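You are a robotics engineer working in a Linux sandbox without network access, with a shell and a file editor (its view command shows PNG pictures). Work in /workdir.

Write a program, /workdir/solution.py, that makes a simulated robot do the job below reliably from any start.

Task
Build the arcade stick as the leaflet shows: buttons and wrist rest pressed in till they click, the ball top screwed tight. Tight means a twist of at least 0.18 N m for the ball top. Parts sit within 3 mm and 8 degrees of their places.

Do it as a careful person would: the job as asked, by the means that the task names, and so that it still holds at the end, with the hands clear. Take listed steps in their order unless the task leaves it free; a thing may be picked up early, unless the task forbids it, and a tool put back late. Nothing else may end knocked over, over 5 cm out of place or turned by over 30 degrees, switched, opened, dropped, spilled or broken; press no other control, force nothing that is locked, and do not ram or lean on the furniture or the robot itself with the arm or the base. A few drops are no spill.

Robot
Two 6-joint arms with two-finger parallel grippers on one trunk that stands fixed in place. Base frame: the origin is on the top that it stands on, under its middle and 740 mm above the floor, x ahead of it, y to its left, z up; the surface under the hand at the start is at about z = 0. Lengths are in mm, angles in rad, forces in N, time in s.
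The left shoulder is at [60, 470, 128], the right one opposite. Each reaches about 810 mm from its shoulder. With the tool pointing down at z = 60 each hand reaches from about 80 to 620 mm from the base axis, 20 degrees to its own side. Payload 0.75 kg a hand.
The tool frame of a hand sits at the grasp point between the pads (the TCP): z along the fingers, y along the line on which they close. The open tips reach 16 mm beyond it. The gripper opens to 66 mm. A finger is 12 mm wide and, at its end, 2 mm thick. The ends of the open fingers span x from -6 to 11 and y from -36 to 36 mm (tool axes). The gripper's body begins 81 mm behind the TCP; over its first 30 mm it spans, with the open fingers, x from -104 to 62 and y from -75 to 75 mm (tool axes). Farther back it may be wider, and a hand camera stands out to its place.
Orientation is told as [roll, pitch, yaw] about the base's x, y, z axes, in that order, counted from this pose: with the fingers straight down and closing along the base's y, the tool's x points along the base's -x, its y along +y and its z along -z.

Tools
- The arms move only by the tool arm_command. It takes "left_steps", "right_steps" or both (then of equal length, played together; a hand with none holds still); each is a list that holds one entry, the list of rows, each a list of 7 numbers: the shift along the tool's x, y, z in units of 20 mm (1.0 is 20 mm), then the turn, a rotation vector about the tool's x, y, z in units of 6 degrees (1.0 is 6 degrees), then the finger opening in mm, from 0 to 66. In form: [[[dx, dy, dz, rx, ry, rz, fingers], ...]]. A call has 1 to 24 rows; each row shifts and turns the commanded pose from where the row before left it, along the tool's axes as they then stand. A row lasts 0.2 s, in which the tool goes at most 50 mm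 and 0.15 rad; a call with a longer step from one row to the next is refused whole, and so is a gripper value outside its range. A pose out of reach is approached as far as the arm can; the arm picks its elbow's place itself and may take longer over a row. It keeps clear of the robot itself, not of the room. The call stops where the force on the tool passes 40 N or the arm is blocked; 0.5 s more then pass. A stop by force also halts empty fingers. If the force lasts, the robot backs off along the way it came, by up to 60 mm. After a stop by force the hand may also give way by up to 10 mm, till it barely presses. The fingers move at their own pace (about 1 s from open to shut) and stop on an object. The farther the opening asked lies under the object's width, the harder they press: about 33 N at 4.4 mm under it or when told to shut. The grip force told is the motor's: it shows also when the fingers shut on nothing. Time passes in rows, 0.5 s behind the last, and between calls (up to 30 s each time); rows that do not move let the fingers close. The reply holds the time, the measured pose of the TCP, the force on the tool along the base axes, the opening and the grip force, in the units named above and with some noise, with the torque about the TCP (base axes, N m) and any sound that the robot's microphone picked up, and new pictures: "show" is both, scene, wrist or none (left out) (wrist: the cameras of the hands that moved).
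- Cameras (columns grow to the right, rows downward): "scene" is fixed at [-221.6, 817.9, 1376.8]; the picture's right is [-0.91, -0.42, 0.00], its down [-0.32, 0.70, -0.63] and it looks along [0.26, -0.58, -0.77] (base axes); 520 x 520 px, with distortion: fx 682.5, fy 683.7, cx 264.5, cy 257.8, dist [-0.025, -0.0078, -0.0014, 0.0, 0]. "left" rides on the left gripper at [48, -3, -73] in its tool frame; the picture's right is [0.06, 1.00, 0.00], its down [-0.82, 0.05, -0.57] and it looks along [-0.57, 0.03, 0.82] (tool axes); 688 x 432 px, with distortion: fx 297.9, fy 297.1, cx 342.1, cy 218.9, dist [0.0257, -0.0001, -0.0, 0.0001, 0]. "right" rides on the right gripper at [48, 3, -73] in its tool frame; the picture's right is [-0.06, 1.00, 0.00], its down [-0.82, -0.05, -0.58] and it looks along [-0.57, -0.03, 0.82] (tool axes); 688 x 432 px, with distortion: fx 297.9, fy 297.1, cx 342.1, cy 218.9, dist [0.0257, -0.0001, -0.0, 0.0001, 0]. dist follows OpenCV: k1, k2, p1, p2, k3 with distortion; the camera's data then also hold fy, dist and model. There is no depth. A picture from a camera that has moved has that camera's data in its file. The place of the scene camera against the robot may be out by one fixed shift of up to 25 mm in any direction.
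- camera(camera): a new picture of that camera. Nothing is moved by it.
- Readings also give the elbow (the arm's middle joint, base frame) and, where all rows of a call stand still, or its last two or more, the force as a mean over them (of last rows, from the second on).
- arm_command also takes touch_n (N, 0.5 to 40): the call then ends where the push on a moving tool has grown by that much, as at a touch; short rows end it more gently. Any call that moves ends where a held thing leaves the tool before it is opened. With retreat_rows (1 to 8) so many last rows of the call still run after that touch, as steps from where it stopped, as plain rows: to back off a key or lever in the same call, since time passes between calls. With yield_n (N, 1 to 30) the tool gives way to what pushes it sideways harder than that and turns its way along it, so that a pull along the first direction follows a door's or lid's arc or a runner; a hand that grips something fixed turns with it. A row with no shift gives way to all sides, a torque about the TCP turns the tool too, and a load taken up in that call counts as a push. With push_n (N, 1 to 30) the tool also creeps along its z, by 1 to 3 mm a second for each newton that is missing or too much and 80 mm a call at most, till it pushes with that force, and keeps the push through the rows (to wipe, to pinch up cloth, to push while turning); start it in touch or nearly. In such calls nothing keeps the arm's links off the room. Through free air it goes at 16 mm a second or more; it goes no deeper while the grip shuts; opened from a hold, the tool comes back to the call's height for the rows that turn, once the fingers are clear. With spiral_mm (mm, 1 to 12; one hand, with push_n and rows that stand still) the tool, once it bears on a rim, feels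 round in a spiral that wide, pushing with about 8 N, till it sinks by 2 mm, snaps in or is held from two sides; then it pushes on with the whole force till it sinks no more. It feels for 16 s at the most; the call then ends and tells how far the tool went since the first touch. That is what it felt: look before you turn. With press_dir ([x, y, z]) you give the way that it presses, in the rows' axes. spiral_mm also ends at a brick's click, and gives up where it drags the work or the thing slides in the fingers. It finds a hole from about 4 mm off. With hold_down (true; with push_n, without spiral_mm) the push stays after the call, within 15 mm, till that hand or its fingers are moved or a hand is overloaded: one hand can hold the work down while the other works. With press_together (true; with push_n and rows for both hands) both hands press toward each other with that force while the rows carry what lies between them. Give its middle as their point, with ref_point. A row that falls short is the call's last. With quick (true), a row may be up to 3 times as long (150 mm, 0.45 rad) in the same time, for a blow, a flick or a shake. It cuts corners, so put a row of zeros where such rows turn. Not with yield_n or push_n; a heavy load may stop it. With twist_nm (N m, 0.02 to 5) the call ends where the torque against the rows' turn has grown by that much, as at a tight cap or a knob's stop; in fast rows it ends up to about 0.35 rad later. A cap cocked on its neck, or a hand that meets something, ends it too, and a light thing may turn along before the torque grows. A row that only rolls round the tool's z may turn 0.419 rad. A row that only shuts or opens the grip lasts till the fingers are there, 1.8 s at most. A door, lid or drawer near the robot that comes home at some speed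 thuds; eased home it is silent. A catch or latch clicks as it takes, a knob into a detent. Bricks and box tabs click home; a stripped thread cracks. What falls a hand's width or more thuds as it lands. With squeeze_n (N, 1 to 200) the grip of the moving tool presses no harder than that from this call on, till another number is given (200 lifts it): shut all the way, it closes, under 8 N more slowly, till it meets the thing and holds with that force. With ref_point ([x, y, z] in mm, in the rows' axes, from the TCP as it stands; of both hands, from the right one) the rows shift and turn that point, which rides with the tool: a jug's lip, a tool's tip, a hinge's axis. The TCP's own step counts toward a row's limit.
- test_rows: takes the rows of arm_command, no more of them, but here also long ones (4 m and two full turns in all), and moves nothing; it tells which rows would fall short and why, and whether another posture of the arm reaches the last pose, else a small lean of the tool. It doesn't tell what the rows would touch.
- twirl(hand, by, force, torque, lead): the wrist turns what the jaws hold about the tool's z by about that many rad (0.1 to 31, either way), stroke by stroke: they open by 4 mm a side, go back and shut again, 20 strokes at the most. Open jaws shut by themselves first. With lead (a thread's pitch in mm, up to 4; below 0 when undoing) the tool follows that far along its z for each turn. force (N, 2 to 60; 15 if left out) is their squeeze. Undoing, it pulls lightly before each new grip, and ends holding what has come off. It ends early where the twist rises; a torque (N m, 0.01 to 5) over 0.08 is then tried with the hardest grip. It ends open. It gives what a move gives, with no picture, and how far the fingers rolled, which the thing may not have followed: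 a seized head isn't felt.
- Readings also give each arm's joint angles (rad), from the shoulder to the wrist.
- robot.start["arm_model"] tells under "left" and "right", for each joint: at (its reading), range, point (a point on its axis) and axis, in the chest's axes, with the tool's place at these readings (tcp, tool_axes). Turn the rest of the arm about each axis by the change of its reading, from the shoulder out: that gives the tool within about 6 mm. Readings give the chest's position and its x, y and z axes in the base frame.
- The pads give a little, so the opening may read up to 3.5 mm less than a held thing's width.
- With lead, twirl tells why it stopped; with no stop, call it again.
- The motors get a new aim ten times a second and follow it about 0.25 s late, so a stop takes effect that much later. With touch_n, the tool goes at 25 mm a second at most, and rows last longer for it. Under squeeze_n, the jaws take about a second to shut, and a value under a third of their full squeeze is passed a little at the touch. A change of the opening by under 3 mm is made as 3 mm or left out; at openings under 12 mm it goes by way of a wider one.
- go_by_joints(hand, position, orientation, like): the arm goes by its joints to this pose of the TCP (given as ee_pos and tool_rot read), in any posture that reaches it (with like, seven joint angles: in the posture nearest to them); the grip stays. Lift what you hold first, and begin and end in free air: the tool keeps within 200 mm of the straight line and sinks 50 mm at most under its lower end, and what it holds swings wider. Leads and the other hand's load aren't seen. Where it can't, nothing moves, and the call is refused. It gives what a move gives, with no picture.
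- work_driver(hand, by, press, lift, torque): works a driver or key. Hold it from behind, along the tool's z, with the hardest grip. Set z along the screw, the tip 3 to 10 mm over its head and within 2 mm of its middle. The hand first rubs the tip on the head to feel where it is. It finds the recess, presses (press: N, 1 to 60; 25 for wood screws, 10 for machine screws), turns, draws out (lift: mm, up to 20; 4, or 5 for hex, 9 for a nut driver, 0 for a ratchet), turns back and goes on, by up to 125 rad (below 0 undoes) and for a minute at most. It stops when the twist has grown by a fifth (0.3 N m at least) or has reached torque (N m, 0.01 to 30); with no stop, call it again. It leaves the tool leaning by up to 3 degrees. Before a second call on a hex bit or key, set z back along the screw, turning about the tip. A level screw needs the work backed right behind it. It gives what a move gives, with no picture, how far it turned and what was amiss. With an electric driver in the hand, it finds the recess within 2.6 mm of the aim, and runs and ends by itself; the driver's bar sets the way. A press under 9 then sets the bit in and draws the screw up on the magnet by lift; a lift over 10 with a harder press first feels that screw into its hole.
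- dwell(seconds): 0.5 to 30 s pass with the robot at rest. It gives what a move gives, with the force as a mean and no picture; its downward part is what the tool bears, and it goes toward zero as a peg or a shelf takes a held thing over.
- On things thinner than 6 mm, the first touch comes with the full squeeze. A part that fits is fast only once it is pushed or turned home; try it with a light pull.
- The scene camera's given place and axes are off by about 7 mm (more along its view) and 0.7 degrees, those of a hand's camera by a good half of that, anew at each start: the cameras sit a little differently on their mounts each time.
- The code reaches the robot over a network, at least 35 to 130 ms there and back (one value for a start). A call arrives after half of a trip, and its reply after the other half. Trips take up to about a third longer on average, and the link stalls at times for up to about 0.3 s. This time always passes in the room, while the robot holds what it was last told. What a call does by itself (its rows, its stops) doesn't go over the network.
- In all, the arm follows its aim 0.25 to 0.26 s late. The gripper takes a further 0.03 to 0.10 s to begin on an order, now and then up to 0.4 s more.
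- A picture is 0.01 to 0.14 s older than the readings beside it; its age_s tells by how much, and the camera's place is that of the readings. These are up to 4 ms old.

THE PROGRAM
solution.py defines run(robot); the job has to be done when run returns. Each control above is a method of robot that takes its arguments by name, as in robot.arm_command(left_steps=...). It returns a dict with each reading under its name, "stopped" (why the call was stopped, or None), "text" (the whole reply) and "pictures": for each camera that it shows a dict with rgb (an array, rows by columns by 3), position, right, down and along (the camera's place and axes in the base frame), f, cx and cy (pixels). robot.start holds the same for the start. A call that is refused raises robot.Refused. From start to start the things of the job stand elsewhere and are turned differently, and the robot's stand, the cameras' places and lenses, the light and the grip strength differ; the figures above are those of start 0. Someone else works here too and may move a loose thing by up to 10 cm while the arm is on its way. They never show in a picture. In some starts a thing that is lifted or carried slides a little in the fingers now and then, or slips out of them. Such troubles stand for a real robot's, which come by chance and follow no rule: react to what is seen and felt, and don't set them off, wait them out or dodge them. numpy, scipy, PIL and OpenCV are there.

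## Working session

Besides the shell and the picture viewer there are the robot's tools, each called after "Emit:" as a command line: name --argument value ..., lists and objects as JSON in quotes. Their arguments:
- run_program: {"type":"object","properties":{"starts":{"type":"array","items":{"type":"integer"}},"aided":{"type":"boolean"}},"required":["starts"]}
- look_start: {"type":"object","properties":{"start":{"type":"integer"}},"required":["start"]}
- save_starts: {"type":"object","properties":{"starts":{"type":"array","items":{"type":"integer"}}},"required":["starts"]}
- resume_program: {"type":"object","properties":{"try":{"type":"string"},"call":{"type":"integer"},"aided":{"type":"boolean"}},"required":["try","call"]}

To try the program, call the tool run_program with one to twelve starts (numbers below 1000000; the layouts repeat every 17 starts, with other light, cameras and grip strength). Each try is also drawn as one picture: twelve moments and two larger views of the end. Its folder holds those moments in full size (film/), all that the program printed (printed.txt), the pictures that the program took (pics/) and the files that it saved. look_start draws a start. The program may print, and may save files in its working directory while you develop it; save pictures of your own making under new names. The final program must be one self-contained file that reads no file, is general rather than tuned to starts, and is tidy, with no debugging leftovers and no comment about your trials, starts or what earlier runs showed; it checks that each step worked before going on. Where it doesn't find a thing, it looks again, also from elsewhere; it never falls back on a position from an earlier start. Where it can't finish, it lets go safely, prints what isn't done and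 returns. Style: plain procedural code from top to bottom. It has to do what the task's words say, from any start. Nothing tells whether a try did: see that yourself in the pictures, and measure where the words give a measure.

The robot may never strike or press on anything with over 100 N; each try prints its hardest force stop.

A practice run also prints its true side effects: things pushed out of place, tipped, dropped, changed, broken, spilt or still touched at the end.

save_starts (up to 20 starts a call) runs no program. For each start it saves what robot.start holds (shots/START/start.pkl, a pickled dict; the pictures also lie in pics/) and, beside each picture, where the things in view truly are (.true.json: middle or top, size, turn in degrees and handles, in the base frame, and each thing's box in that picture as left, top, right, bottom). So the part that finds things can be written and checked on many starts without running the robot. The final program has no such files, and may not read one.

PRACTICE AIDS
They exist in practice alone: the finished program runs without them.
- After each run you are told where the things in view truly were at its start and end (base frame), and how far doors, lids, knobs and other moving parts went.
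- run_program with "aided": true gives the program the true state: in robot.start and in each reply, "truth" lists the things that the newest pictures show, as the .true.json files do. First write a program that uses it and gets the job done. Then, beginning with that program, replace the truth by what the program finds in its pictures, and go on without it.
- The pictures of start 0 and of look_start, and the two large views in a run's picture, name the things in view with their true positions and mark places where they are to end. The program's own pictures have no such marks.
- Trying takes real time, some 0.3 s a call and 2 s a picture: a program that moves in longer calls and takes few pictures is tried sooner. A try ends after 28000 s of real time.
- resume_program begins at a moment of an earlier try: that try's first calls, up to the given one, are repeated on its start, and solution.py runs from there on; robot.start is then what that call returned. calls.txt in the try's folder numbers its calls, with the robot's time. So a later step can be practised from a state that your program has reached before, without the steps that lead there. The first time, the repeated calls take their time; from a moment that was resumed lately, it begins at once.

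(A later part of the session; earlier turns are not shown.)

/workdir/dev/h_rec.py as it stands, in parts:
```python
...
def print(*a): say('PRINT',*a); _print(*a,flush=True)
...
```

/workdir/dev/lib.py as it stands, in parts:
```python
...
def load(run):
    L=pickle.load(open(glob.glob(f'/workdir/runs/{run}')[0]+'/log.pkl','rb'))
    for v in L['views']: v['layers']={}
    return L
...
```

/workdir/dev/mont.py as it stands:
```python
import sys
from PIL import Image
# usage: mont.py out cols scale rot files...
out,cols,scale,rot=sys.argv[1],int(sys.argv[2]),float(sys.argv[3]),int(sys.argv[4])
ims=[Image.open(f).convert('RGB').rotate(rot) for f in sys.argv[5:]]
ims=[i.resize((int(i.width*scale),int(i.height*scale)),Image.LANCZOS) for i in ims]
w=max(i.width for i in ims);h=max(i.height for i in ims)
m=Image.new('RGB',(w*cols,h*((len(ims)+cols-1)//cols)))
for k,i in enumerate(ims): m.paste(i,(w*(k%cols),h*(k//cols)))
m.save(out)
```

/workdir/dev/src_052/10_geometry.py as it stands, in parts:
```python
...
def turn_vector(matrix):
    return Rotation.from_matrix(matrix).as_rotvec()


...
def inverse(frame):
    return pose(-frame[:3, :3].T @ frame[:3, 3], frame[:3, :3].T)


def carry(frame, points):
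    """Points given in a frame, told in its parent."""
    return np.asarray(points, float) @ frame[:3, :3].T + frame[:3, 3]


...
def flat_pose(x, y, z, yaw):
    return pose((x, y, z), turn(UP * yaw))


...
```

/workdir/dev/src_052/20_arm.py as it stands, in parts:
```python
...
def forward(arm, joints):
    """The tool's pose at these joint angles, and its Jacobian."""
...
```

```bash
cd /workdir && cat dev/src/20_arm.py; grep -l "force limit\|force on the tool\|passed 40" runs/04*/trace.txt runs/05*/trace.txt; grep -h "^   !" runs/04[5-7]*/trace.txt runs/05*/trace.txt | sed 's/^   ! [0-9]* //; s/[0-9.]\+/N/g' | cut -c1-90 | sort | uniq -c
```

```text
# ---------------------------------------------------------------- arms

JOINTS = [0, 1, 3, 4, 5, 6]
LINK, WRIST = 303.0, 200.0
REACH = 584.0
TRAVEL_HEIGHT = 150.0
OPEN = 66.0
# How far the command must lead each joint to move it down (row 0) and up (row 1) its range,
# and what each metre of reach adds to that.
LEAD = np.array([[-1.5, 4, -13, -2, -3, -3], [1.5, 5, -1.5, 2, 1, 2.5]]) / 1000
LEAD_BY_REACH = np.array([[0, -74, 0, 0, 0, 0], [0, -22, 0, 0, 0, 0]]) / 1000
# How far from its goal each joint is left rather than turned back. The other joints make up for it,
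# weighing the tool's misses against the squares of their own turns.
PLAY = np.array([1, 4, 4, 1, 1, 4]) / 1000
WEIGHTS, DAMPING = np.array([1, 1, 0.4, 40, 40, 20]), 900.0


def make_arm(robot, name):
    start = robot.start
    model, picture = start["arm_model"][name], start["pictures"][name]
    chest = np.array(start["chest position"], float)
    arm = {
        "robot": robot, "name": name, "grip": OPEN, "heard": [], "adrift": True, "lens": picture,
        "offsets": np.zeros(6), "gains": np.ones(3), "elbow limit": 505.0 if name == "right" else 540.0,
        "axes": unit(np.array(model["axis"], float)[JOINTS]),
        "points": np.array(model["point"], float)[JOINTS] + chest,
        "at": np.array(model["at"], float)[JOINTS],
        "range": np.array(model["range"], float)[JOINTS],
        "home": pose(model["tcp"] + chest, square(model["tool_axes"])),
        "lead": LEAD.copy(),
    }
    take_reading(arm, start)
    camera = pose(picture["position"], square([picture["right"], picture["down"], picture["along"]]))
    arm["given_mount"] = arm["mount"] = inverse(arm["read"]) @ camera
    arm["aim"] = arm["joints"] + leads(arm, arm["joints"]).mean(axis=0)
    return arm


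def forward(arm, joints):
    """The tool's pose at these joint angles, and its Jacobian."""
    frame, axes, points = np.eye(4), np.empty((6, 3)), np.empty((6, 3))
    for i, (axis, point) in enumerate(zip(arm["axes"], arm["points"])):
        axes[i], points[i] = frame[:3, :3] @ axis, carry(frame, point)
        spin = turn(axis * (joints[i] - arm["at"][i]))
        frame = frame @ pose(point - spin @ point, spin)
    frame = frame @ arm["home"]
    return frame, np.vstack([np.cross(axes, frame[:3, 3] - points).T, axes.T])


def solve_joints(arm, goal, joints):
    """The joint angles near a guess that give a pose, or None."""
    joints = np.array(joints, float)
    for _ in range(25):
        frame, jacobian = forward(arm, joints)
        miss = np.r_[goal[:3, 3] - frame[:3, 3], turn_vector(goal[:3, :3] @ frame[:3, :3].T)]
        step = np.linalg.lstsq(jacobian, miss, rcond=None)[0]
        joints += step * min(1.0, 0.5 / (np.abs(step).max() + 1e-12))
        if np.abs(step).max() < 1e-5:
            return joints
    return None


def wrist_reach(arm, frame):
    """The way from the shoulder to the wrist."""
    return frame[:3, 3] - WRIST * frame[:3, 2] - arm["points"][1]


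def elbow_room(arm, frame):
    """How much farther the elbow, which folds back as the hand comes near, may go toward the wall."""
    reach = wrist_reach(arm, frame)
    slope = np.arctan2(reach[2], np.hypot(*reach[:2])) + np.arccos(min(np.linalg.norm(reach) / (2 * LINK), 1))
    return arm["elbow limit"] - abs(arm["points"][1][1] + LINK * np.cos(slope) * unit(reach[:2])[1])


def posture(arm, goal):
    """The joint readings that put the tool truly at a pose, or None where it is out of reach."""
    reach = wrist_reach(arm, goal)
    if np.linalg.norm(reach) > REACH or np.hypot(*reach[:2]) < 100 or elbow_room(arm, goal) < 0:
        return None
    side = arm["axes"][0][2]
    heading = np.arctan2(reach[1], reach[0])
    yaw = np.arctan2(-goal[0, 1], goal[1, 1])
    joints = solve_joints(arm, goal, [side * heading, 0.2, 1.5, 0.0, 1.4, side * wrapped(heading - yaw)])
    if joints is None:
        return None
    joints = wrapped(joints - arm["offsets"])
    in_range = (joints > arm["range"][:, 0] + 0.15) & (joints < arm["range"][:, 1] - 0.15)
    return joints if in_range.all() and joints[4] > 0.2 and abs(joints[3]) < 1.7 else None


def take_reading(arm, reply):
    name = arm["name"]
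    roll, pitch, yaw = reply[name + "_tool_rot"]
    arm["read"] = pose(reply[name + "_ee_pos"], tool_axes(yaw, pitch, roll))
    rough = np.array(reply[name + "_joint angles"], float)[JOINTS]
    fine = solve_joints(arm, arm["read"], rough)
    arm["joints"] = fine if fine is not None and np.abs(fine - rough).max() < 0.02 else rough
    arm["width"] = reply[name + "_width"]
    arm["force"] = np.array(reply.get(name + "_mean force", reply[name + "_wrist_force"]), float)
    arm["twist"] = -arm["read"][:3, 2] @ reply[name + "_ft_torque"]
    arm["reply"] = reply
    arm["heard"] += [line for line in reply.get("text", "").splitlines() if line.startswith("heard")]


def tool_pose(arm):
    """Where the tool truly is."""
    return forward(arm, arm["joints"] + arm["offsets"])[0]


def off_by(arm, goal):
    """How far the tool is from a pose, its height counting less."""
    return np.linalg.norm((tool_pose(arm) - goal)[:3, 3] * WEIGHTS[:3])


def rows_along(frames, grip):
    """The rows of arm_command that lead through these poses."""
    rows = []
    for before, after in zip(frames, frames[1:]):
        step = inverse(before) @ after
        rows.append([*step[:3, 3] / 20, *np.degrees(turn_vector(step[:3, :3])) / 6, grip])
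    return [[float(value) for value in row] for row in rows]


def path_between(arm, start, end, stride):
    """Poses from one set of joint angles to another: straight but for the elbow's sake, never round a joint's stop."""
    first, last = forward(arm, start)[0][:3, 3], forward(arm, end)[0][:3, 3]
    count = int(max(1, np.ceil(np.linalg.norm(last - first) / stride)))
    while True:
        frames = [pose(first + share * (last - first), forward(arm, start + share * (end - start))[0][:3, :3])
                  for share in np.linspace(0, 1, count + 1)]
        least = min(0.0, elbow_room(arm, frames[0]), elbow_room(arm, frames[-1])) - 2
        for frame in frames:
            while elbow_room(arm, frame) < least and np.linalg.norm(wrist_reach(arm, frame)) < REACH - 100:
                frame[:2, 3] += 3 * unit(wrist_reach(arm, frame)[:2])
        steps = [np.linalg.norm((a - b)[:3, 3]) for a, b in zip(frames, frames[1:])]
        turns = [np.linalg.norm(turn_vector(a[:3, :3].T @ b[:3, :3])) for a, b in zip(frames, frames[1:])]
        if max(turns) < 0.14 and max(steps) < 48:
            return frames
        count = max(count + 1, int(count * max(turns) / 0.14))


def send(arm, rows, **options):
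    """Plays rows; tells whether they all ran."""
    for first in range(0, len(rows), 24):
        reply = arm["robot"].arm_command(**{arm["name"] + "_steps": [rows[first:first + 24]]}, **options)
        take_reading(arm, reply)
        if reply["stopped"] or "approached as far as" in reply["text"]:
            arm["aim"], arm["adrift"] = arm["joints"].copy(), True
            return False
    return True


def still_rows(arm, count):
    return [[0.0] * 6 + [float(arm["grip"])] for _ in range(count)]


def leads(arm, joints):
    """How far the command must lead the joints, down and up, in this posture."""
    return arm["lead"] + LEAD_BY_REACH * np.hypot(*wrist_reach(arm, forward(arm, joints)[0])[:2]) / 1000


def aim_for(arm, goal, free):
    """The joint command that brings the tool to rest at a goal against the joints' friction."""
    gap, lead, (down, up) = goal - arm["joints"], arm["aim"] - arm["joints"], leads(arm, goal)
    stays = (np.abs(gap) < PLAY) & (gap * (lead - (down + up) / 2) < 0)
    if not stays.all():
        jacobian = forward(arm, goal + arm["offsets"])[1] * WEIGHTS[:, None]
        others, miss = jacobian[:, ~stays], jacobian[:, stays] @ gap[stays]
        gap[~stays] += np.linalg.solve(others.T @ others + DAMPING * np.eye(others.shape[1]), others.T @ miss)
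    # A joint that sticks just short of its goal is urged harder.
    urged = free & (np.abs(gap) < 0.012)
    going = np.where(gap > 0, np.where(urged, np.maximum(lead, up), up), np.where(urged, np.minimum(lead, down), down))
    resting = np.clip(lead, 0.8 * down + 0.2 * up, 0.2 * down + 0.8 * up) if free else lead
    return arm["joints"] + np.where(stays | (np.abs(gap) < 0.0006), resting, gap + going)


def move(arm, goal, stride=40.0, free=True, **options):
    """Takes the tool straight to a true pose; tells whether nothing stopped it. Free moves teach the friction."""
    joints = posture(arm, goal)
    if joints is None:
        return False
    before, aim = arm["joints"], aim_for(arm, joints, free)
    rows = rows_along(path_between(arm, arm["aim"], aim, stride), arm["grip"])
    arm["aim"] = aim
    if not send(arm, rows + still_rows(arm, 1), **options):
        return False
    moved = arm["joints"] - before
    if free and not arm["adrift"] and np.abs(moved).max() < 0.3:
        error = np.clip(aim - arm["joints"] - leads(arm, joints), -0.008, 0.008)
        error *= np.array([moved < -0.004, moved > 0.004])
        arm["lead"] += 0.08 * (error.sum(axis=0) + error / 2)
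    return True


def renew_aim(arm):
    """Makes the commanded pose known again after a call that left it open. Only in free air."""
    aim = arm["joints"] + leads(arm, arm["joints"]).mean(axis=0)
    frame = forward(arm, aim)[0]
    angles = Rotation.from_matrix(frame[:3, :3] @ TOOL_DOWN).as_euler("xyz")
    try:
        take_reading(arm, arm["robot"].go_by_joints(
            hand=arm["name"], position=frame[:3, 3].tolist(), orientation=angles.tolist(),
            like=np.insert(aim, 2, 0.0).tolist()))
    except arm["robot"].Refused:
        return
    arm["aim"], arm["adrift"] = aim, False


def set_grip(arm, opening):
    arm["grip"] = float(np.clip(opening, 0, OPEN))
    send(arm, still_rows(arm, 3))


def settle(arm, goal, within=0.4, stride=20.0):
    """Takes the tool to a pose and corrects it until it is that near; tells whether nothing was in the way."""
    for attempt in range(7):
        if not move(arm, goal, stride) or np.linalg.norm(arm["force"]) > 20:
            return False
        if off_by(arm, goal) < within * (1 + attempt / 4):
            return True
    return off_by(arm, goal) < 3


def lower(arm, tool, first, last, force=6.0):
    """Lowers the hand from one height over a pose to another; tells whether nothing held it up."""
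    for height in np.linspace(first, last, int(np.ceil((first - last) / 2.5)) + 1):
        goal = shifted(tool, height * UP)
        if not move(arm, goal, 3):
            return False
        lag, push = tool_pose(arm)[2, 3] - goal[2, 3], arm["force"][2]
        if push > force or lag > (1.5 if push > 4.5 else 3.5):
            return False
    return True


def push_along(arm, steps, **options):
    """Keeps the hand pushing straight down while it takes these steps along its x and y."""
    rows = [[x / 20, y / 20, 0.0, 0.0, 0.0, 0.0, arm["grip"]] for x, y in steps]
    send(arm, rows, press_dir=(-tool_pose(arm)[2, :3]).tolist(), **options)
    arm["aim"], arm["adrift"] = arm["joints"].copy(), True


def withdraw(arm, by):
    """Moves the hand off what it may touch, and makes its commanded pose known again."""
    for share in (1.0, 0.6, 0.3):
        if posture(arm, shifted(tool_pose(arm), share * by)) is not None:
            move(arm, shifted(tool_pose(arm), share * by), 8.0)
            break
    if arm["adrift"]:
        renew_aim(arm)


runs/046_start170/trace.txt
runs/048_start171/trace.txt
    138 arm_command heard: snap
      1 arm_command heard: thud
      1 arm_command right hand out of reach, approached as far as the arm can: row N (row N: the a
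      7 arm_command stopped in row N (right hand): it sank and bears again, or is held from two si
      2 arm_command stopped in row N (right hand): the force on the tool passed its limit at N N (
      1 arm_command stopped in row N (right hand): the held thing left the tool; the commanded pos
     14 arm_command stopped in row N (right hand): the torque grew by the amount asked; the comman
```

```bash
cd /workdir && grep -B6 -A4 "passed its limit" runs/046_start170/trace.txt runs/048_start171/trace.txt | cut -c1-220; ls runs/055_start215/pics | tr '\n' ' ' | cut -c1-1500; sed -n '76,84p' runs/055_start215/calls.txt
```

```text
runs/046_start170/trace.txt- 375/v48 slide_in [ 146.5 -141.1   69. ] F[-2.3  0.7  4.9] w28.1 
runs/046_start170/trace.txt- 378/v48 install True
runs/046_start170/trace.txt- 380/v49 see_case [-0.1 -0.2  0.5] [ 0.2  0.2 -0.2]
runs/046_start170/trace.txt- 380/v49 is_seated False
runs/046_start170/trace.txt- 382/v50 see_case [-0.1 -0.2  0.4] [-0.3  0.2 -0. ]
runs/046_start170/trace.txt- 382/v50 is_seated True
runs/046_start170/trace.txt:   ! 395 arm_command stopped in row 2 (right hand): the force on the tool passed its limit at 43 N (the readings are from after the stop); the commanded pose is now the me
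runs/046_start170/trace.txt- 397/v50 press False
runs/046_start170/trace.txt- 399/v51 see_case [ 0.5  0.6 -0.1] [ 0.2  0.2 -0. ]
runs/046_start170/trace.txt- 399/v51 is_seated False
runs/046_start170/trace.txt- 401/v52 see_case [-0.2  0.1  0.5] [-0.1  0.  -0.1]
--
runs/046_start170/trace.txt- 417/v54 search [ 143.9 -140.8   58. ]z[0.0, 0.0, 1.0]
runs/046_start170/trace.txt- 420/v55 see_case [0.1 0.1 0.5] [-0.3  0.2 -0.1]
runs/046_start170/trace.txt- 420/v55 is_seated True
runs/046_start170/trace.txt- 431/v55 press False
runs/046_start170/trace.txt- 433/v56 see_case [0.3 0.  0.1] [ 0.1  0.1 -0.1]
runs/046_start170/trace.txt- 433/v56 is_seated True
runs/046_start170/trace.txt:   ! 445 arm_command stopped in row 2 (right hand): the force on the tool passed its limit at 47 N (the readings are from after the stop); the commanded pose is now the me
runs/046_start170/trace.txt- 447/v56 press False
runs/046_start170/trace.txt- 447/v56 make_fast False
runs/046_start170/trace.txt- 447/v56 plan_grasp right [0. 0. 5.] 38.00
runs/046_start170/trace.txt- 451/v58 look_closely None
000_left.json 000_left.png 000_right.json 000_right.png 000_scene.json 000_scene.png 006_right.json 006_right.png 008_right.json 008_right.png 010_right.json 010_right.png 012_right.json 012_right.png 015_right.json 015_right.png 017_right.json 017_right.png 020_right.json 020_right.png 022_right.json 022_right.png 025_right.json 025_right.png 029_left.json 029_left.png 031_left.json 031_left.png 033_left.json 033_left.png 036_left.json 036_left.png 039_left.json 039_left.png 041_left.json 041_left.png 044_left.json 044_left.png 048_right.json 048_right.png 050_right.json 050_right.png 052_right.json 052_right.png 055_right.json 055_right.png 057_right.json 057_right.png 059_right.json 059_right.png 062_right.json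 062_right.png 064_right.json 064_right.png 067_right.json 067_right.png 069_right.json 069_right.png 073_left.json 073_left.png 076_left.json 076_left.png 078_left.json 078_left.png 080_left.json 080_left.png 083_left.json 083_left.png 085_left.json 085_left.png 087_left.json 087_left.png 092_right.json 092_right.png 097_right.json 097_right.png 108_right.json 108_right.png 127_right.json 127_right.png 144_right.json 144_right.png 146_right.json 146_right.png 160_right.json 160_right.png 177_right.json 177_right.png 190_right.json 190_right.png 201_right.json 201_right.png 220_right.json 220_right.png 231_right.json 231_right.png 240_right.json 240_right.png 256_right.json 256_right.png 268_right.json 268_right.png 281_right.json 281_right.png 299_right.json 299_rig
76 138.0 s arm_command
77 140.0 s arm_command
78 143.8 s arm_command
79 143.9 s camera
80 144.9 s arm_command
81 147.2 s arm_command
82 148.4 s arm_command
83 149.9 s arm_command
84 151.9 s arm_command
```

```bash
cd /workdir && cat > dev/timeline.py <<'E'
import json,glob,os,sys
r=sys.argv[1]; a=int(sys.argv[2]) if len(sys.argv)>2 else 0; b=int(sys.argv[3]) if len(sys.argv)>3 else 10**6
L=[l.split() for l in open(r+'/calls.txt')]
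F=[f for f in sorted(glob.glob(r+'/pics/*.json'),key=lambda f:int(os.path.basename(f).split('_')[0])) if not os.path.basename(f).startswith('000')]
prev=0; row=[]; i=0
for n,t,_,k in L:
    t=float(t)
    if k=='camera':
        d=json.load(open(F[i])); 
        if a<=int(n)<=b: print(' '.join(row),f'| cam {n} t{t:.0f}',os.path.basename(F[i])[:-5],[round(x) for x in d['position']])
        row=[]; i+=1
    else: row.append(f'{t-prev:.1f}'+('J' if k!='arm_command' else ''))
    prev=t
E
python3 dev/timeline.py runs/055_start215 76
```

```text
13.1 2.0 3.8 | cam 79 t144 097_right [100, 24, 141]
1.0 2.3 1.2 1.5 2.0 1.5 2.3 1.4 | cam 88 t157 108_right [302, -156, 168]
1.1 1.0 1.0 0.9 1.0 0.9 1.0 0.9 1.6 0.9 1.2 1.2 0.9 1.4 2.1 1.6 | cam 105 t176 127_right [302, -156, 182]
2.0 1.6 1.3 1.6 0.9 1.0 2.1 1.6 1.2 0.9 1.0 0.9 2.4 2.9 | cam 120 t197 144_right [385, -6, 111]
5.9 | cam 122 t203 146_right [428, 64, 149]
1.1 2.2 1.2 1.1 2.2 1.5 1.6 1.7 1.3 4.0 0.9 | cam 134 t222 160_right [324, -157, 182]
1.2 0.9 1.0 0.9 1.0 0.9 1.0 1.3 1.2 0.9 1.0 0.9 1.4 2.0 1.5 | cam 150 t239 177_right [325, -157, 196]
2.1 1.5 1.4 0.9 1.4 0.9 1.0 2.2 2.7 1.9 1.4 | cam 162 t257 190_right [242, -17, 145]
1.0 2.4 1.2 1.1 1.6 1.9 1.5 2.2 1.3 | cam 172 t271 201_right [254, -219, 168]
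1.1 1.0 0.9 1.0 0.9 1.0 1.0 0.9 1.4 1.1 1.0 0.9 1.2 1.3 2.2 1.6 | cam 189 t290 220_right [253, -220, 182]
2.1 1.5 1.4 1.4 0.9 1.0 0.9 2.2 4.5 | cam 199 t305 231_right [85, -58, 149]
1.0 2.2 1.3 1.6 1.9 1.3 3.6 0.9 | cam 208 t319 240_right [289, -249, 172]
1.2 0.9 1.0 0.9 1.0 0.9 1.4 0.9 1.0 0.9 1.0 1.3 2.2 1.6 | cam 223 t335 256_right [288, -249, 189]
2.1 1.5 1.2 1.4 0.9 0.9 2.2 2.2 2.5 1.4 | cam 234 t352 268_right [296, 14, 127]
1.0 2.2 1.3 1.0 1.5 1.2 1.5 1.6 1.3 2.7 1.0 | cam 246 t368 281_right [268, -321, 149]
1.2 1.1 1.0 0.9 1.0 0.9 1.0 1.0 1.5 1.0 1.1 1.0 0.9 1.4 1.9 1.6 | cam 263 t387 299_right [269, -320, 165]
2.0 1.6 1.3 1.0 1.3 1.0 0.9 2.2 3.2 | cam 273 t401 310_right [398, -58, 122]
1.0 2.1 1.2 1.5 2.2 1.3 2.4 1.0 | cam 282 t414 319_right [175, -191, 147]
1.1 1.0 0.9 1.0 1.1 1.0 1.0 1.1 1.0 1.3 2.0 1.5 | cam 295 t428 333_right [176, -190, 162]
2.1 1.5 1.4 1.2 0.9 1.0 2.1 4.0 | cam 304 t442 342_right [136, 54, 139]
1.0 2.4 1.2 1.1 1.6 1.7 1.3 2.8 0.9 | cam 314 t456 353_right [265, -266, 160]
1.1 0.9 1.0 1.0 0.9 1.0 1.0 0.9 1.2 1.0 0.9 1.2 1.4 1.9 1.6 | cam 330 t473 370_right [265, -267, 175]
2.1 1.6 1.3 1.0 1.0 1.1 1.0 2.3 5.1 | cam 340 t490 380_right [82, -140, 136]
1.0 2.1 1.2 1.5 2.0 1.3 4.3 1.0 | cam 349 t504 390_right [292, -293, 158]
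1.1 1.0 0.9 1.0 1.2 0.9 1.1 1.0 1.0 1.3 2.0 1.5 | cam 362 t518 403_right [292, -293, 173]
2.1 1.6 1.3 1.0 1.3 1.0 0.9 2.2 2.2 | cam 372 t532 414_right [447, -187, 142]
1.0 2.2 1.1 1.6 2.0 1.5 2.3 1.4 | cam 381 t545 423_right [191, -210, 162]
1.1 0.9 1.0 0.9 1.0 1.7 1.2 3.8 1.0 0.9 1.0 0.9 1.0 0.9 2.8 2.6 2.0 0.8J 1.6 | cam 401 t572 444_right [197, -187, 178]
1.2 | cam 403 t574 446_right [197, -211, 191]
1.1 | cam 405 t575 448_right [196, -242, 193]
2.1 1.9 1.6 1.1 1.0 0.9 1.4 0.9 1.0 0.9 1.0 0.9 1.0 1.5 1.9 0.8J 2.0 | cam 423 t597 467_right [228, -200, 194]
2.1 1.6 1.3 1.4 0.9 1.0 0.9 1.0 1.0 0.9 2.4 3.1 | cam 436 t614 481_right [176, -178, 280]
2.4 | cam 438 t617 483_right [200, -187, 284]
3.4 | cam 440 t620 485_right [195, -186, 190]
1.0 2.3 1.2 1.1 1.2 1.5 1.8 1.0 1.2 | cam 450 t633 495_right [193, -207, 161]
1.1 1.0 0.9 1.0 0.9 1.0 1.1 1.0 1.1 1.4 3.8 0.9 1.0 0.9 2.8 2.2 1.9 0.8J 1.5 | cam 470 t659 516_right [194, -201, 183]
2.1 1.4 1.1 1.2 0.9 1.0 1.1 0.9 2.2 3.9 | cam 481 t675 527_right [317, -438, 150]
1.5 2.4 1.1 1.2 1.6 1.7 1.1 2.9 | cam 490 t689 537_right [235, -116, 201]
1.1 0.9 1.0 0.9 1.0 1.0 1.1 1.2 0.9 1.2 1.1 1.0 1.0 1.1 1.2 1.2 0.9 1.0 1.1 1.0 0.9 1.4 2.7 1.8 | cam 515 t716 562_right [234, -117, 220]
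3.7 | cam 517 t720 565_right [269, -379, 161]
1.1 2.1 1.2 0.9 1.0 1.5 1.8 1.3 2.3 1.0 | cam 528 t734 576_right [243, -121, 187]
1.1 1.0 0.9 1.0 0.9 1.0 0.9 1.0 1.2 0.9 1.4 0.9 1.8 1.1 1.2 1.1 1.0 0.9 1.0 0.9 1.0 1.0 1.1 2.8 1.5 | cam 554 t763 603_right [244, -120, 203]
3.5 1.0 | cam 557 t768 606_right [88, -215, 141]
1.1 2.1 1.2 0.9 1.0 1.5 1.8 1.0 2.9 4.4 | cam 568 t786 617_right [281, -75, 255]
1.0 | cam 570 t787 619_left [416, 156, 245]
3.8 | cam 572 t790 621_left [417, 156, 245]
5.4 1.7 | cam 575 t798 624_left [417, 156, 244]
4.5 4.0 | cam 578 t806 628_right [239, -124, 193]
1.1 1.0 0.9 1.0 0.9 1.0 1.0 0.9 1.2 0.9 1.2 0.9 3.8 1.3 2.2 1.3 | cam 595 t827 645_right [247, -44, 210]
5.5 2.7 | cam 598 t835 648_right [311, -64, 208]
1.9 0.9 1.8 4.5 1.4 4.5 | cam 605 t850 656_right [311, -64, 172]
1.3 1.0 1.0 1.5 6.5 1.4 4.6 | cam 613 t868 664_right [310, -63, 180]
1.2 0.9 1.2 1.2 0.9 1.0 1.5 5.7 1.4 4.6 | cam 624 t887 675_right [310, -64, 173]
1.0 1.5 5.0 1.4 4.5 | cam 630 t900 682_right [308, -61, 176]
1.1 0.9 1.0 1.5 5.4 1.4 4.5 | cam 638 t916 690_right [309, -62, 174]
1.0 1.1 1.2 1.3 4.5 2.0 4.7 | cam 646 t932 698_right [306, -61, 173]
1.2 1.1 1.0 0.9 1.4 6.1 1.4 4.6 | cam 655 t950 708_right [306, -62, 170]
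```

```bash
cd /workdir && p=runs/055_start215/pics; python3 dev/mont.py pics/a.png 2 1 180 $p/423_right.png $p/444_right.png $p/448_right.png $p/467_right.png $p/481_right.png $p/516_right.png
```

```text
(no output)
```

View /workdir/pics/a.png

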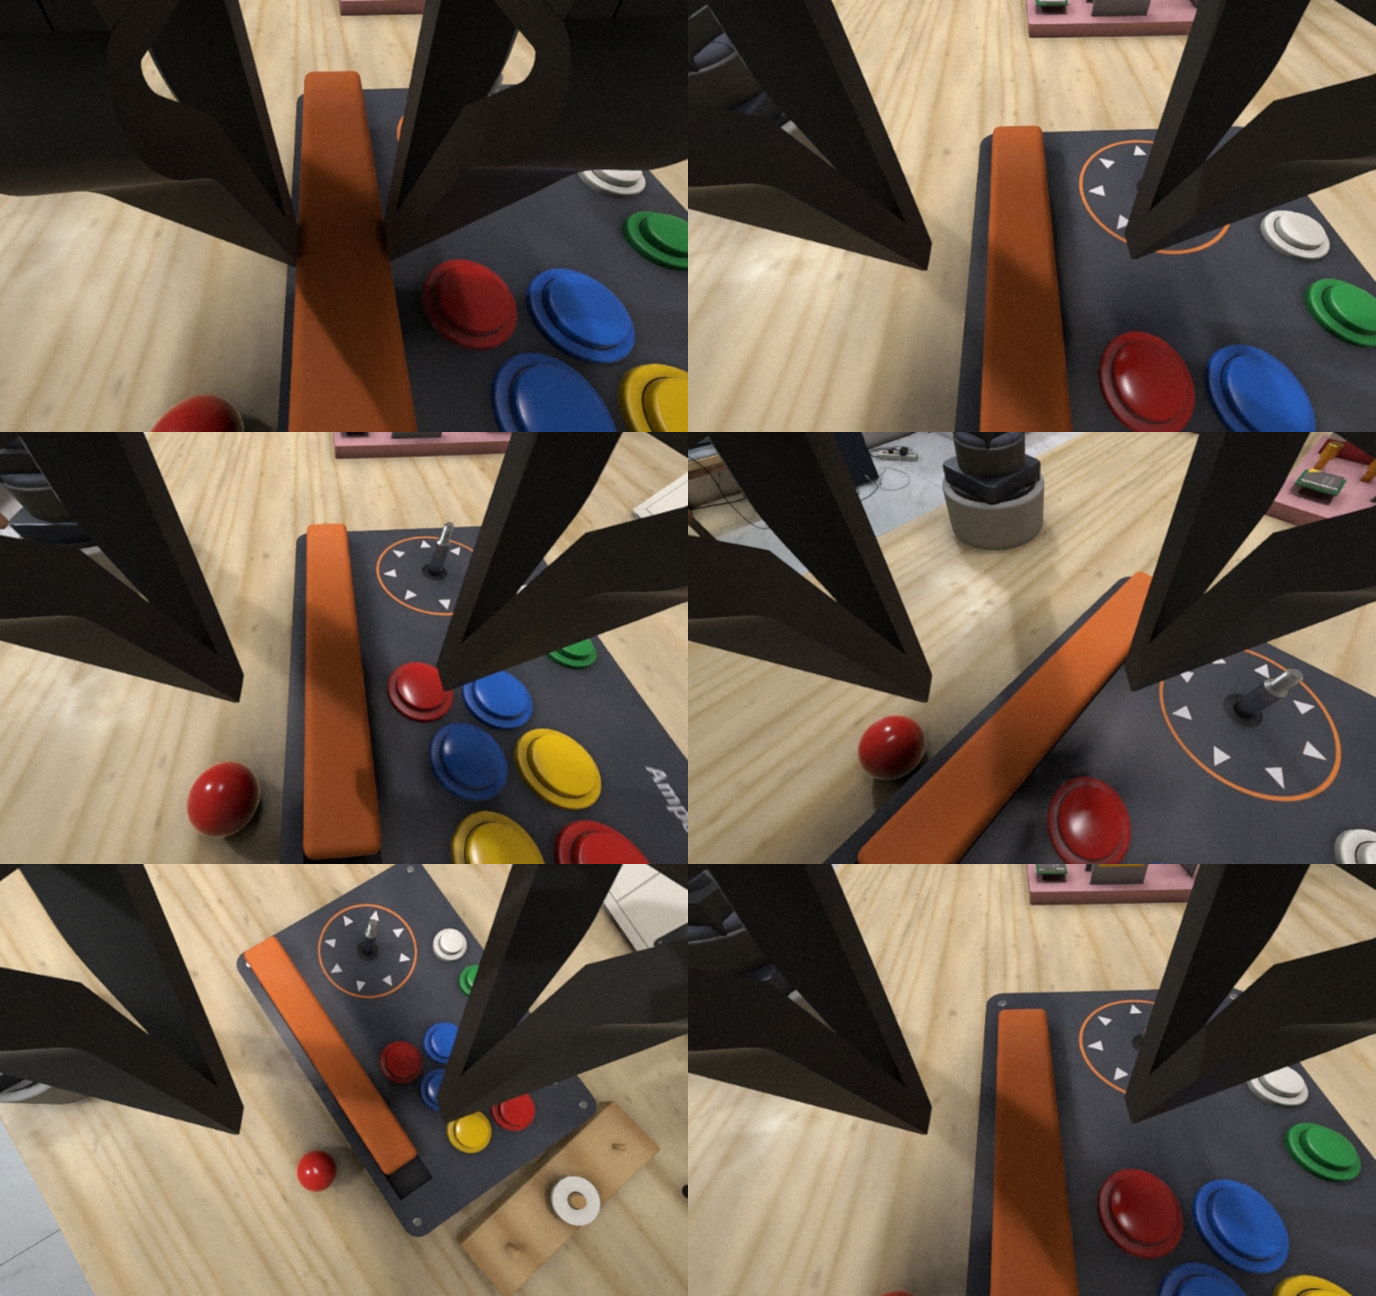

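```bash
cd /workdir && for r in runs/04[4-9]_* runs/05[01]_*; do [ -f $r/trace.txt ] || continue; echo "## $r"; awk '/^== 8/{f=1} /^== 9/{f=0} f' $r/trace.txt | grep "lower\|slide_in\|is_seated\|press\|limit\|measure_hold" | cut -c1-130; done 2>&1 | head -170
```

```text
## runs/044_start166
 414/v3 measure_hold [ 7.1 -0.  12.9]z[0.0, 0.0, -1.0]
 419/v3 lower False [ 0.2 -0.   3.9  0.2 -0.1  0. ] F[-1.3 -2.3  7.3]
 420/v3 slide_in [ 256.6 -148.8   70.4] F[-4.1 -6.3  4.1] w27.8 
 423/v4 measure_hold [-2.2 -0.  12.9]z[0.0, 0.0, -1.0]
 428/v4 lower True [ 0.7 -0.2 -0.1 -0.1  0.  -0.1] F[ 0.  -1.4  4.8]
 442/v6 measure_hold [ 2.5  0.  13.1]z[0.0, 0.0, -1.0]
 450/v6 lower False [-0.2  0.1  3.8 -0.2  0.2  0.1] F[ 0.2 -0.1  6.6]
 451/v6 slide_in [ 256.5 -158.    69.5] F[ -5.2 -11.5   5. ] w28.1 
 456/v7 is_seated True
 468/v7 press True
## runs/045_start154
 402/v50 measure_hold [ 2.   0.  11.8]z[0.0, 0.0, -1.0]
 410/v50 lower False [-0.2  0.1  1.1  0.  -0.1  0. ] F[-1.8 -3.8  6.3]
 416/v50 slide_in [ 207.4 -154.4   66.1] F[ -5.3 -15.5   3.2] w28.1 
 421/v51 is_seated True
 432/v51 press True
## runs/045_start157
## runs/045_start159
 410/v48 measure_hold [ 2.8 -0.  14.5]z[0.0, 0.0, -1.0]
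 419/v48 lower True [-0.1  0.8  1.6 -0.2 -0.   0.1] F[0.4 0.4 6. ]
 424/v48 slide_in [ 245.4 -155.6   69.1] F[-1.7 -7.8  4.1] w28.1 
 429/v49 is_seated True
 442/v49 press True
## runs/045_start167
 368/v44 measure_hold [ 3.5  0.  13.6]z[0.0, 0.01, -1.0]
 378/v44 lower True [ 0.6  0.1  1.4  0.1 -0.2 -0.1] F[-0.3  0.1  4.4]
 384/v44 slide_in [ 239.5 -211.1   67.2] F[-4.4 -9.9  5.9] w27.9 
 389/v45 is_seated True
 400/v45 press True
## runs/046_start169
 339/v44 measure_hold [ 3.8 -0.  13.1]z[0.0, 0.0, -1.0]
 349/v44 lower False [-0.2 -0.6  2.9  0.   0.1  0. ] F[-1.4 -2.3 15.1]
 354/v44 slide_in [ 231.3 -142.4   69.1] F[ -4.7 -13.6   5.1] w27.9 
 359/v45 is_seated True
 370/v45 press True
## runs/046_start170
 361/v48 measure_hold [ 2.5  0.  12.6]z[0.0, 0.0, -1.0]
 372/v48 lower False [ 0.7 -0.4  2.5  0.2 -0.1 -0.1] F[2.  1.  4.9]
 375/v48 slide_in [ 146.5 -141.1   69. ] F[-2.3  0.7  4.9] w28.1 
 380/v49 is_seated False
 382/v50 is_seated True
   ! 395 arm_command stopped in row 2 (right hand): the force on the tool passed its limit at 43 N (the readings are from after th
 397/v50 press False
 399/v51 is_seated False
 401/v52 is_seated True
 413/v52 press False
 420/v55 is_seated True
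 431/v55 press False
 433/v56 is_seated True
   ! 445 arm_command stopped in row 2 (right hand): the force on the tool passed its limit at 47 N (the readings are from after th
 447/v56 press False
 458/v61 is_seated True
 470/v61 press True
## runs/046_start174
 339/v42 measure_hold [ 2.6 -0.  13.7]z[0.0, 0.0, -1.0]
 344/v42 lower False [ 0.1  0.6  1.9  0.2 -0.3 -0.5] F[ 0.1 -1.3  9.5]
 350/v42 slide_in [ 249.  -266.3   68.9] F[ 4.7 10.3  6.7] w27.8 
 355/v43 is_seated True
 365/v43 press True
## runs/046_start183
 374/v46 measure_hold [ 7.3  0.  12.9]z[0.0, -0.0, -1.0]
 383/v46 lower False [ 0.2  0.2  3.5 -0.1  0.2 -0.2] F[-1.   0.   6.6]
 387/v46 slide_in [ 256.7 -155.5   69.1] F[ -5.1 -10.9   5.3] w28.1 
 392/v47 is_seated True
 403/v47 press True
## runs/047_start172
 348/v44 measure_hold [ 2.9  0.  14.6]z[-0.0, -0.0, -1.0]
 358/v44 lower False [ 0.4  1.3  2.9  0.3 -0.2  0.2] F[-0.7  0.3 14.5]
 363/v44 slide_in [ 258.2 -159.7   70.4] F[-3.1 -6.8  5.6] w28.0 
 368/v45 is_seated True
 380/v45 press True
## runs/047_start175
 363/v46 measure_hold [ 4.   0.  11.5]z[0.0, 0.0, -1.0]
 372/v46 lower False [ 1.  -0.2  1.8  0.2  0.1  0.2] F[ 1.3 -0.1  9.2]
 377/v46 slide_in [ 197.7 -125.2   66.7] F[-4.8 -4.6  4.6] w27.8 
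 382/v47 is_seated True
 393/v47 press True
## runs/047_start178
 354/v46 measure_hold [ 3.2  0.  12.3]z[-0.0, 0.0, -1.0]
 358/v47 measure_hold [ 3.   0.  12.3]z[-0.0, 0.0, -1.0]
 367/v47 lower False [ 0.3  1.2  4.   0.2 -0.1 -0.4] F[-0.5  0.8 11.4]
 373/v47 slide_in [ 290.3 -226.7   67.6] F[6.8 1.4 3.1] w27.8 
 378/v48 is_seated True
 389/v48 press True
## runs/047_start179
 367/v44 measure_hold [ 1.8  0.  14.2]z[-0.0, -0.0, -1.0]
 371/v45 measure_hold [ 1.8 -0.  14.2]z[-0.0, -0.0, -1.0]
 376/v45 lower False [ 0.6  0.3  2.7  0.1 -0.1 -0.1] F[-2.1 -1.7  7.5]
 382/v45 slide_in [ 354.2 -151.1   69.1] F[3.1 6.9 4.6] w27.9 
 387/v46 is_seated True
 402/v46 press True
## runs/048_start171
 595/v107 measure_hold None
 596/v108 measure_hold None
 601/v108 lower False [-0.   0.5  5.6  0.2 -0.1  0.3] F[-0.1 -6.7  9.3]
 618/v110 measure_hold [ 2.2  0.  16.3]z[0.0, 0.0, -1.0]
 628/v110 lower False [-0.5  0.4  1.7  0.   0.1 -0.2] F[-1.1 -1.5  7.6]
 633/v110 slide_in [ 207.3 -155.2   71.3] F[-2.4 -7.7  5.4] w27.9 
 638/v111 is_seated True
 651/v111 press True
## runs/048_start173
 746/v155 measure_hold [ 3.  -0.  14.3]z[0.0, 0.0, -1.0]
 754/v155 lower False [-0.5 -0.2  3.7 -0.2  0.1  0. ] F[-0.9 -2.1  7. ]
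 759/v155 slide_in [ 244.  -147.9   71.2] F[-3.2 -8.7  6.4] w27.8 
 764/v156 is_seated True
 777/v156 press True
## runs/048_start180
 571/v96 is_seated False
 574/v97 is_seated False
 576/v98 is_seated False
 578/v99 is_seated False
 593/v103 measure_hold [ 2.7  0.  13.8]z[-0.0, 0.0, -1.0]
 597/v104 measure_hold [ 2.4  0.  13.8]z[-0.0, 0.0, -1.0]
 608/v104 lower False [ 0.7  0.   1.7  0.3 -0.4  0.2] F[0.  1.  8.1]
 615/v104 slide_in [ 234.3 -212.    68.6] F[7.9 4.1 5. ] w28.0 
 620/v105 is_seated True
 633/v105 press True
## runs/049_start173
## runs/050_start173
## runs/051_start184
 517/v90 measure_hold [ 2.3  0.  13.8]z[-0.0, -0.0, -1.0]
 526/v90 lower False [ 0.8  0.3  2.3 -0.1 -0.1 -0.3] F[-1.1  0.1 11.8]
 533/v90 slide_in [ 239.6 -210.4   67.2] F[-1.2 -6.4  5.7] w28.0 
 538/v91 is_seated True
 548/v91 press True
## runs/051_start187
 434/v76 measure_hold [ 3.  -0.  12.1]z[0.0, 0.0, -1.0]
 444/v76 lower False [ 1.1  0.5  1.9  0.3 -0.   0.1] F[ 0.8 -3.6  8.2]
 450/v76 slide_in [ 151.9 -139.1   67.5] F[-6.6 -5.4  4.3] w28.1 
 455/v77 is_seated True
 468/v77 press True
## runs/051_start192
 574/v96 measure_hold [ 3.2 -0.  15. ]z[-0.0, -0.0, -1.0]
 585/v96 lower False [ 0.1 -0.1  0.8 -0.   0.  -0.1] F[ 0.   0.7 10.8]
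 591/v96 slide_in [ 197.7 -124.2   69. ] F[-4.6 -3.6  3.9] w27.8 
 596/v97 is_seated True
 607/v97 press True
```

```bash
cd /workdir && cat > dev/t39.py <<'E'
exec(open('/workdir/dev/lib.py').read())
np.set_printoptions(precision=1,suppress=True)
for d in sorted(sum([glob.glob(f'runs/{p}*/log.pkl') for p in sys.argv[1:]],[])):
    r=d.split('/')[1]; L=load(r); M=L['moves']
    idx=[i for i,m in enumerate(M) if 'slide_in' in m['by']]
    if not idx: continue
    arm=L['arms']['right']; T=lambda q:forward(arm,q+arm['offsets'])[0]
    s=T(M[idx[0]]['q0']); print('##',r,'z0',round(s[2,3],1))
    for i in idx:
        if i-idx[0]>12: break
        m=M[i]; print('   ',m['call'],(inverse(s)@T(m['q1']))[:3,3],'rot',np.degrees(turn_vector(s[:3,:3].T@T(m['q1'])[:3,:3])),'F',m['F']@s[:3,:3])
    for v in L['views']:
        if v['call']>M[idx[0]]['call'] and v.get('truth'):
            t=[t for t in v['truth'] if 'rest' in t['name']]; c=[t for t in v['truth'] if 'case' in t['name']]
            if t and c: print('    truth',carry(inverse(flat_pose(*c[0]['centre'][:2],50,np.radians(c[0]['yaw']))),np.array(t[0]['centre'])),t[0]['yaw']-c[0]['yaw'],t[0]['tilt'])
            break
E
python3 dev/t39.py 045 046 047 051
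```

```text
## 045_start154 z0 66.9
    411 [-1.  -0.3 -0.2] rot [-0.2  0.6  0. ] F [12.8  5.5 -8.9]
    412 [-7.6  0.1 -0.4] rot [-0.1  0.4 -0.1] F [2.7 2.3 0. ]
    413 [-7.6 -0.2  0.9] rot [-0.3  0.6 -0.2] F [ 14.    6.7 -11.9]
    414 [-7.8 -0.4  0.9] rot [-0.4  1.2 -0.2] F [15.4  7.1 -8.7]
    415 [-7.9 -0.4  1. ] rot [-0.6  1.7 -0.2] F [19.5  7.7 -9.2]
    416 [-8.6 -0.4  0.8] rot [-0.6  2.  -0. ] F [15.4  5.5 -3.2]
    truth [ -1.1 -65.    5. ] 0.0 0
## 045_start159 z0 70.2
    420 [-0.2 -0.1  0.1] rot [-0.2  0.3 -0. ] F [  8.2   3.9 -10.8]
    421 [-3.2 -0.5  0.2] rot [-0.2  0.5  0.2] F [ 6.7  1.5 -2.8]
    422 [-6.7  0.1  0.9] rot [-0.2  0.4  0.2] F [ 5.5  0.3 -5.3]
    423 [-6.9 -0.2  1. ] rot [-0.3  0.7  0.1] F [ 8.9  2.4 -9.1]
    424 [-7.  -0.4  1.1] rot [-0.4  1.1  0.1] F [ 7.8  2.  -4.1]
    truth [  0.6 -65.1   5. ] 180.0 0
## 045_start167 z0 69.4
    379 [-0.7  0.2  1.9] rot [-0.1  0.5 -0.3] F [ 10.5   4.8 -10.4]
    380 [-4.6 -0.1  1.9] rot [-0.6  0.6 -0. ] F [ 6.1  2.6 -2.3]
    381 [-5.5 -0.3  1.9] rot [-0.8  0.9 -0.1] F [ 11.3   5.1 -11.7]
    382 [-9.2  0.6  1.3] rot [-0.8  0.9 -0.3] F [ 7.9  2.4 -1.6]
    383 [-9.2  0.2  2.4] rot [-0.8  1.3 -0.4] F [12.4  5.6 -9.5]
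    384 [-9.3  0.   2.2] rot [-0.9  1.8 -0.4] F [10.1  3.9 -5.9]
    truth [  0.3 -66.    5. ] 180.0 0
## 046_start169 z0 70.1
    350 [-2.1  0.   0.1] rot [-0.   0.3  0.4] F [ 8.3  1.6 -6.9]
    351 [-5.5  0.4  0.8] rot [-0.1  0.2  0.4] F [ 4.4  0.5 -2.4]
    352 [-5.8  0.2  1. ] rot [-0.1  0.6  0.4] F [ 12.4   2.5 -11.8]
    353 [-6.  -0.2  0.9] rot [-0.2  1.3  0.3] F [13.7  2.9 -8. ]
    354 [-6.1 -0.3  1. ] rot [-0.4  1.5  0.3] F [14.1  3.1 -5. ]
    truth [  0.1 -65.6   5. ] 0.0 0
## 046_start170 z0 69.3
    373 [-0.   0.2  0.2] rot [ 0.2  0.  -0. ] F [ 3.6 -1.7 -6. ]
    374 [-0.1  0.3  0.2] rot [ 0.1  0.2 -0.1] F [ 4.9 -3.2 -7.6]
    375 [-2.5  0.4  0.3] rot [ 0.1  0.4 -0.5] F [ 2.2  0.9 -4.9]
    truth [  4.3 -65.6   6. ] 0.0 1
## 046_start174 z0 69.9
    345 [-2.2 -0.5 -0.2] rot [ 0.1 -0.1 -0.4] F [ 5.3  4.1 -2.1]
    346 [-3.4 -0.9 -0.2] rot [-0.1  0.3 -0.5] F [ 7.7  3.9 -6.4]
    347 [-7.8 -0.5  0.5] rot [ 0.   0.1 -0.4] F [ 4.9  2.5 -4.6]
    348 [-7.9 -0.7  0.7] rot [-0.1  0.5 -0.6] F [ 8.7  4.9 -6. ]
    349 [-8.  -0.7  0.7] rot [-0.1  0.8 -0.6] F [11.7  4.7 -4.6]
    350 [-8.1 -0.7  1. ] rot [-0.2  1.2 -0.6] F [10.5  4.3 -6.6]
    truth [  0.3 -67.    5. ] 180.0 0
## 046_start183 z0 70.3
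    384 [-0.8 -0.3  0. ] rot [-0.3  0.3 -0.1] F [ 8.2  4.1 -9.9]
    385 [-3.8  0.3  0.4] rot [-0.4  0.4 -0.1] F [ 7.5  3.7 -4.5]
    386 [-3.6  0.   1.2] rot [-0.5  0.7 -0.3] F [12.2  5.3 -7.6]
    387 [-3.7 -0.2  1.1] rot [-0.6  1.  -0.2] F [11.   5.  -5.2]
    truth [  1.2 -66.    5. ] 0.0 0
## 047_start172 z0 71.6
    359 [-5.4  0.4  0.8] rot [-0.5  1.   0.1] F [ 5.1  2.1 -3.2]
    360 [-5.5  0.2  1. ] rot [-0.7  1.3  0.1] F [12.   5.  -8.2]
    361 [-5.6 -0.2  1. ] rot [-0.9  1.9  0.1] F [15.1  5.8 -7.6]
    362 [-5.8 -0.2  1.2] rot [-1.1  2.3  0.1] F [16.3  7.  -7.3]
    363 [-5.8 -0.2  1.2] rot [-1.   2.3  0.3] F [ 6.9  2.8 -5.7]
    truth [ -0.9 -65.    5. ] 0.0 0
## 047_start175 z0 67.5
    373 [-1.3  1.1  0. ] rot [0.6 0.6 0.1] F [ 7.3 -5.3 -8.3]
    374 [-5.3  0.6  0.3] rot [0.8 0.5 0.1] F [ 6.8 -3.4 -4.3]
    375 [-5.3  1.   0.7] rot [0.8 0.6 0.2] F [ 9.6 -6.7 -7.5]
    376 [-5.1  1.1  0.7] rot [1.  0.9 0.1] F [12.9 -8.3 -8.6]
    377 [-5.1  0.9  0.8] rot [ 0.8  0.8 -0. ] F [ 5.6 -3.5 -4.6]
    truth [  0.5 -66.1   5. ] 0.0 0
## 047_start178 z0 70.6
    368 [-7.4  1.5  2.7] rot [-0.2 -0.  -0.3] F [ 6.3 -2.5 -3.8]
    369 [-7.6  1.7  2.6] rot [-0.   0.4 -0.1] F [ 8.  -3.9 -5. ]
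    370 [-7.7  1.9  2.6] rot [ 0.1  0.9 -0.1] F [12.3 -5.3 -2.5]
    371 [-7.8  1.9  2.8] rot [ 0.1  1.2 -0.1] F [12.8 -4.8 -5.8]
    372 [-8.3  2.3  2.9] rot [0.3 1.6 0.2] F [15.5 -6.3 -3.3]
    373 [-8.4  2.3  3. ] rot [0.2 1.5 0.2] F [ 6.9 -1.  -3.1]
    truth [ -0.8 -66.2   5. ] -1.0 0
## 047_start179 z0 71.6
    377 [-4.4 -1.2  1.6] rot [-0.2  0.5 -0. ] F [ 9.1  4.9 -5.9]
    378 [-8.2 -0.7  2.3] rot [-0.2  0.4 -0.2] F [ 8.   4.1 -5.1]
    379 [-8.4 -1.   2.2] rot [-0.5  0.8 -0.3] F [12.4  6.4 -4. ]
    380 [-8.5 -1.1  2.2] rot [-0.6  1.2 -0.2] F [13.8  7.4 -3.8]
    381 [-9.1 -1.1  2.1] rot [-0.8  1.6 -0.2] F [16.2  8.6 -3.9]
    382 [-9.  -1.   2.4] rot [-0.6  1.5 -0.2] F [ 7.1  2.5 -4.6]
    truth [ -0.5 -65.2   5. ] 0.0 0
## 051_start184 z0 70.3
    527 [-3.6  0.3  1.8] rot [-0.5  0.9 -0.3] F [ 9.3  3.6 -6.9]
    528 [-10.    1.5   1.6] rot [-0.3  0.6 -0.5] F [ 2.7  0.3 -0.2]
    529 [-10.5   0.8   3.1] rot [-0.3  0.9 -0.6] F [ 11.5   4.7 -11.7]
    530 [-10.6   0.5   2.8] rot [-0.5  1.3 -0.6] F [11.9  3.4 -4.5]
    531 [-10.9   0.3   3.1] rot [-0.6  1.8 -0.6] F [14.3  4.7 -8. ]
    532 [-11.    0.2   3.1] rot [-0.7  2.2 -0.5] F [16.7  5.4 -6.7]
    533 [-11.    0.4   3.1] rot [-0.6  2.1 -0.4] F [ 6.5  0.8 -5.7]
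    truth [  0.3 -66.    5. ] 0.0 0
## 051_start187 z0 68.7
    445 [-0.2  0.3  0. ] rot [ 0.7  0.5 -0.1] F [ 6.8 -5.4 -6. ]
    446 [-0.9  0.8 -0.1] rot [ 0.7  0.7 -0.1] F [ 8.8 -8.1 -7.8]
    447 [-7.1 -0.1  0.3] rot [ 0.7  0.7 -0.2] F [ 5.6 -3.4 -2.3]
    448 [-6.9  0.1  1.2] rot [ 0.8  0.9 -0.2] F [ 6.3 -6.7 -8. ]
    449 [-7.   0.4  1.2] rot [ 0.9  1.  -0.2] F [ 9.7 -8.  -6.3]
    450 [-7.   0.4  1.2] rot [ 0.9  1.  -0.1] F [ 7.1 -4.7 -4.3]
    truth [ -0.8 -66.2   5. ] 0.0 0
## 051_start192 z0 70.2
    586 [-1.3  0.5  0.1] rot [ 0.3  0.4 -0.4] F [ 8.6 -6.3 -7.5]
    587 [-8.3 -0.1 -0.2] rot [ 0.2  0.3 -0.4] F [ 2.7  0.  -2. ]
    588 [-8.3 -0.1  1. ] rot [ 0.3  0.4 -0.4] F [ 6.3 -4.4 -5.7]
    589 [-8.4  0.3  1. ] rot [ 0.4  0.6 -0.4] F [ 8.3 -6.1 -7.2]
    590 [-8.5  0.5  1.2] rot [ 0.5  1.  -0.3] F [12.4 -8.5 -7.5]
    591 [-8.5  0.4  1.2] rot [ 0.5  0.9 -0.4] F [ 5.2 -2.6 -3.9]
    truth [  0.5 -66.1   5. ] 0.0 0
```

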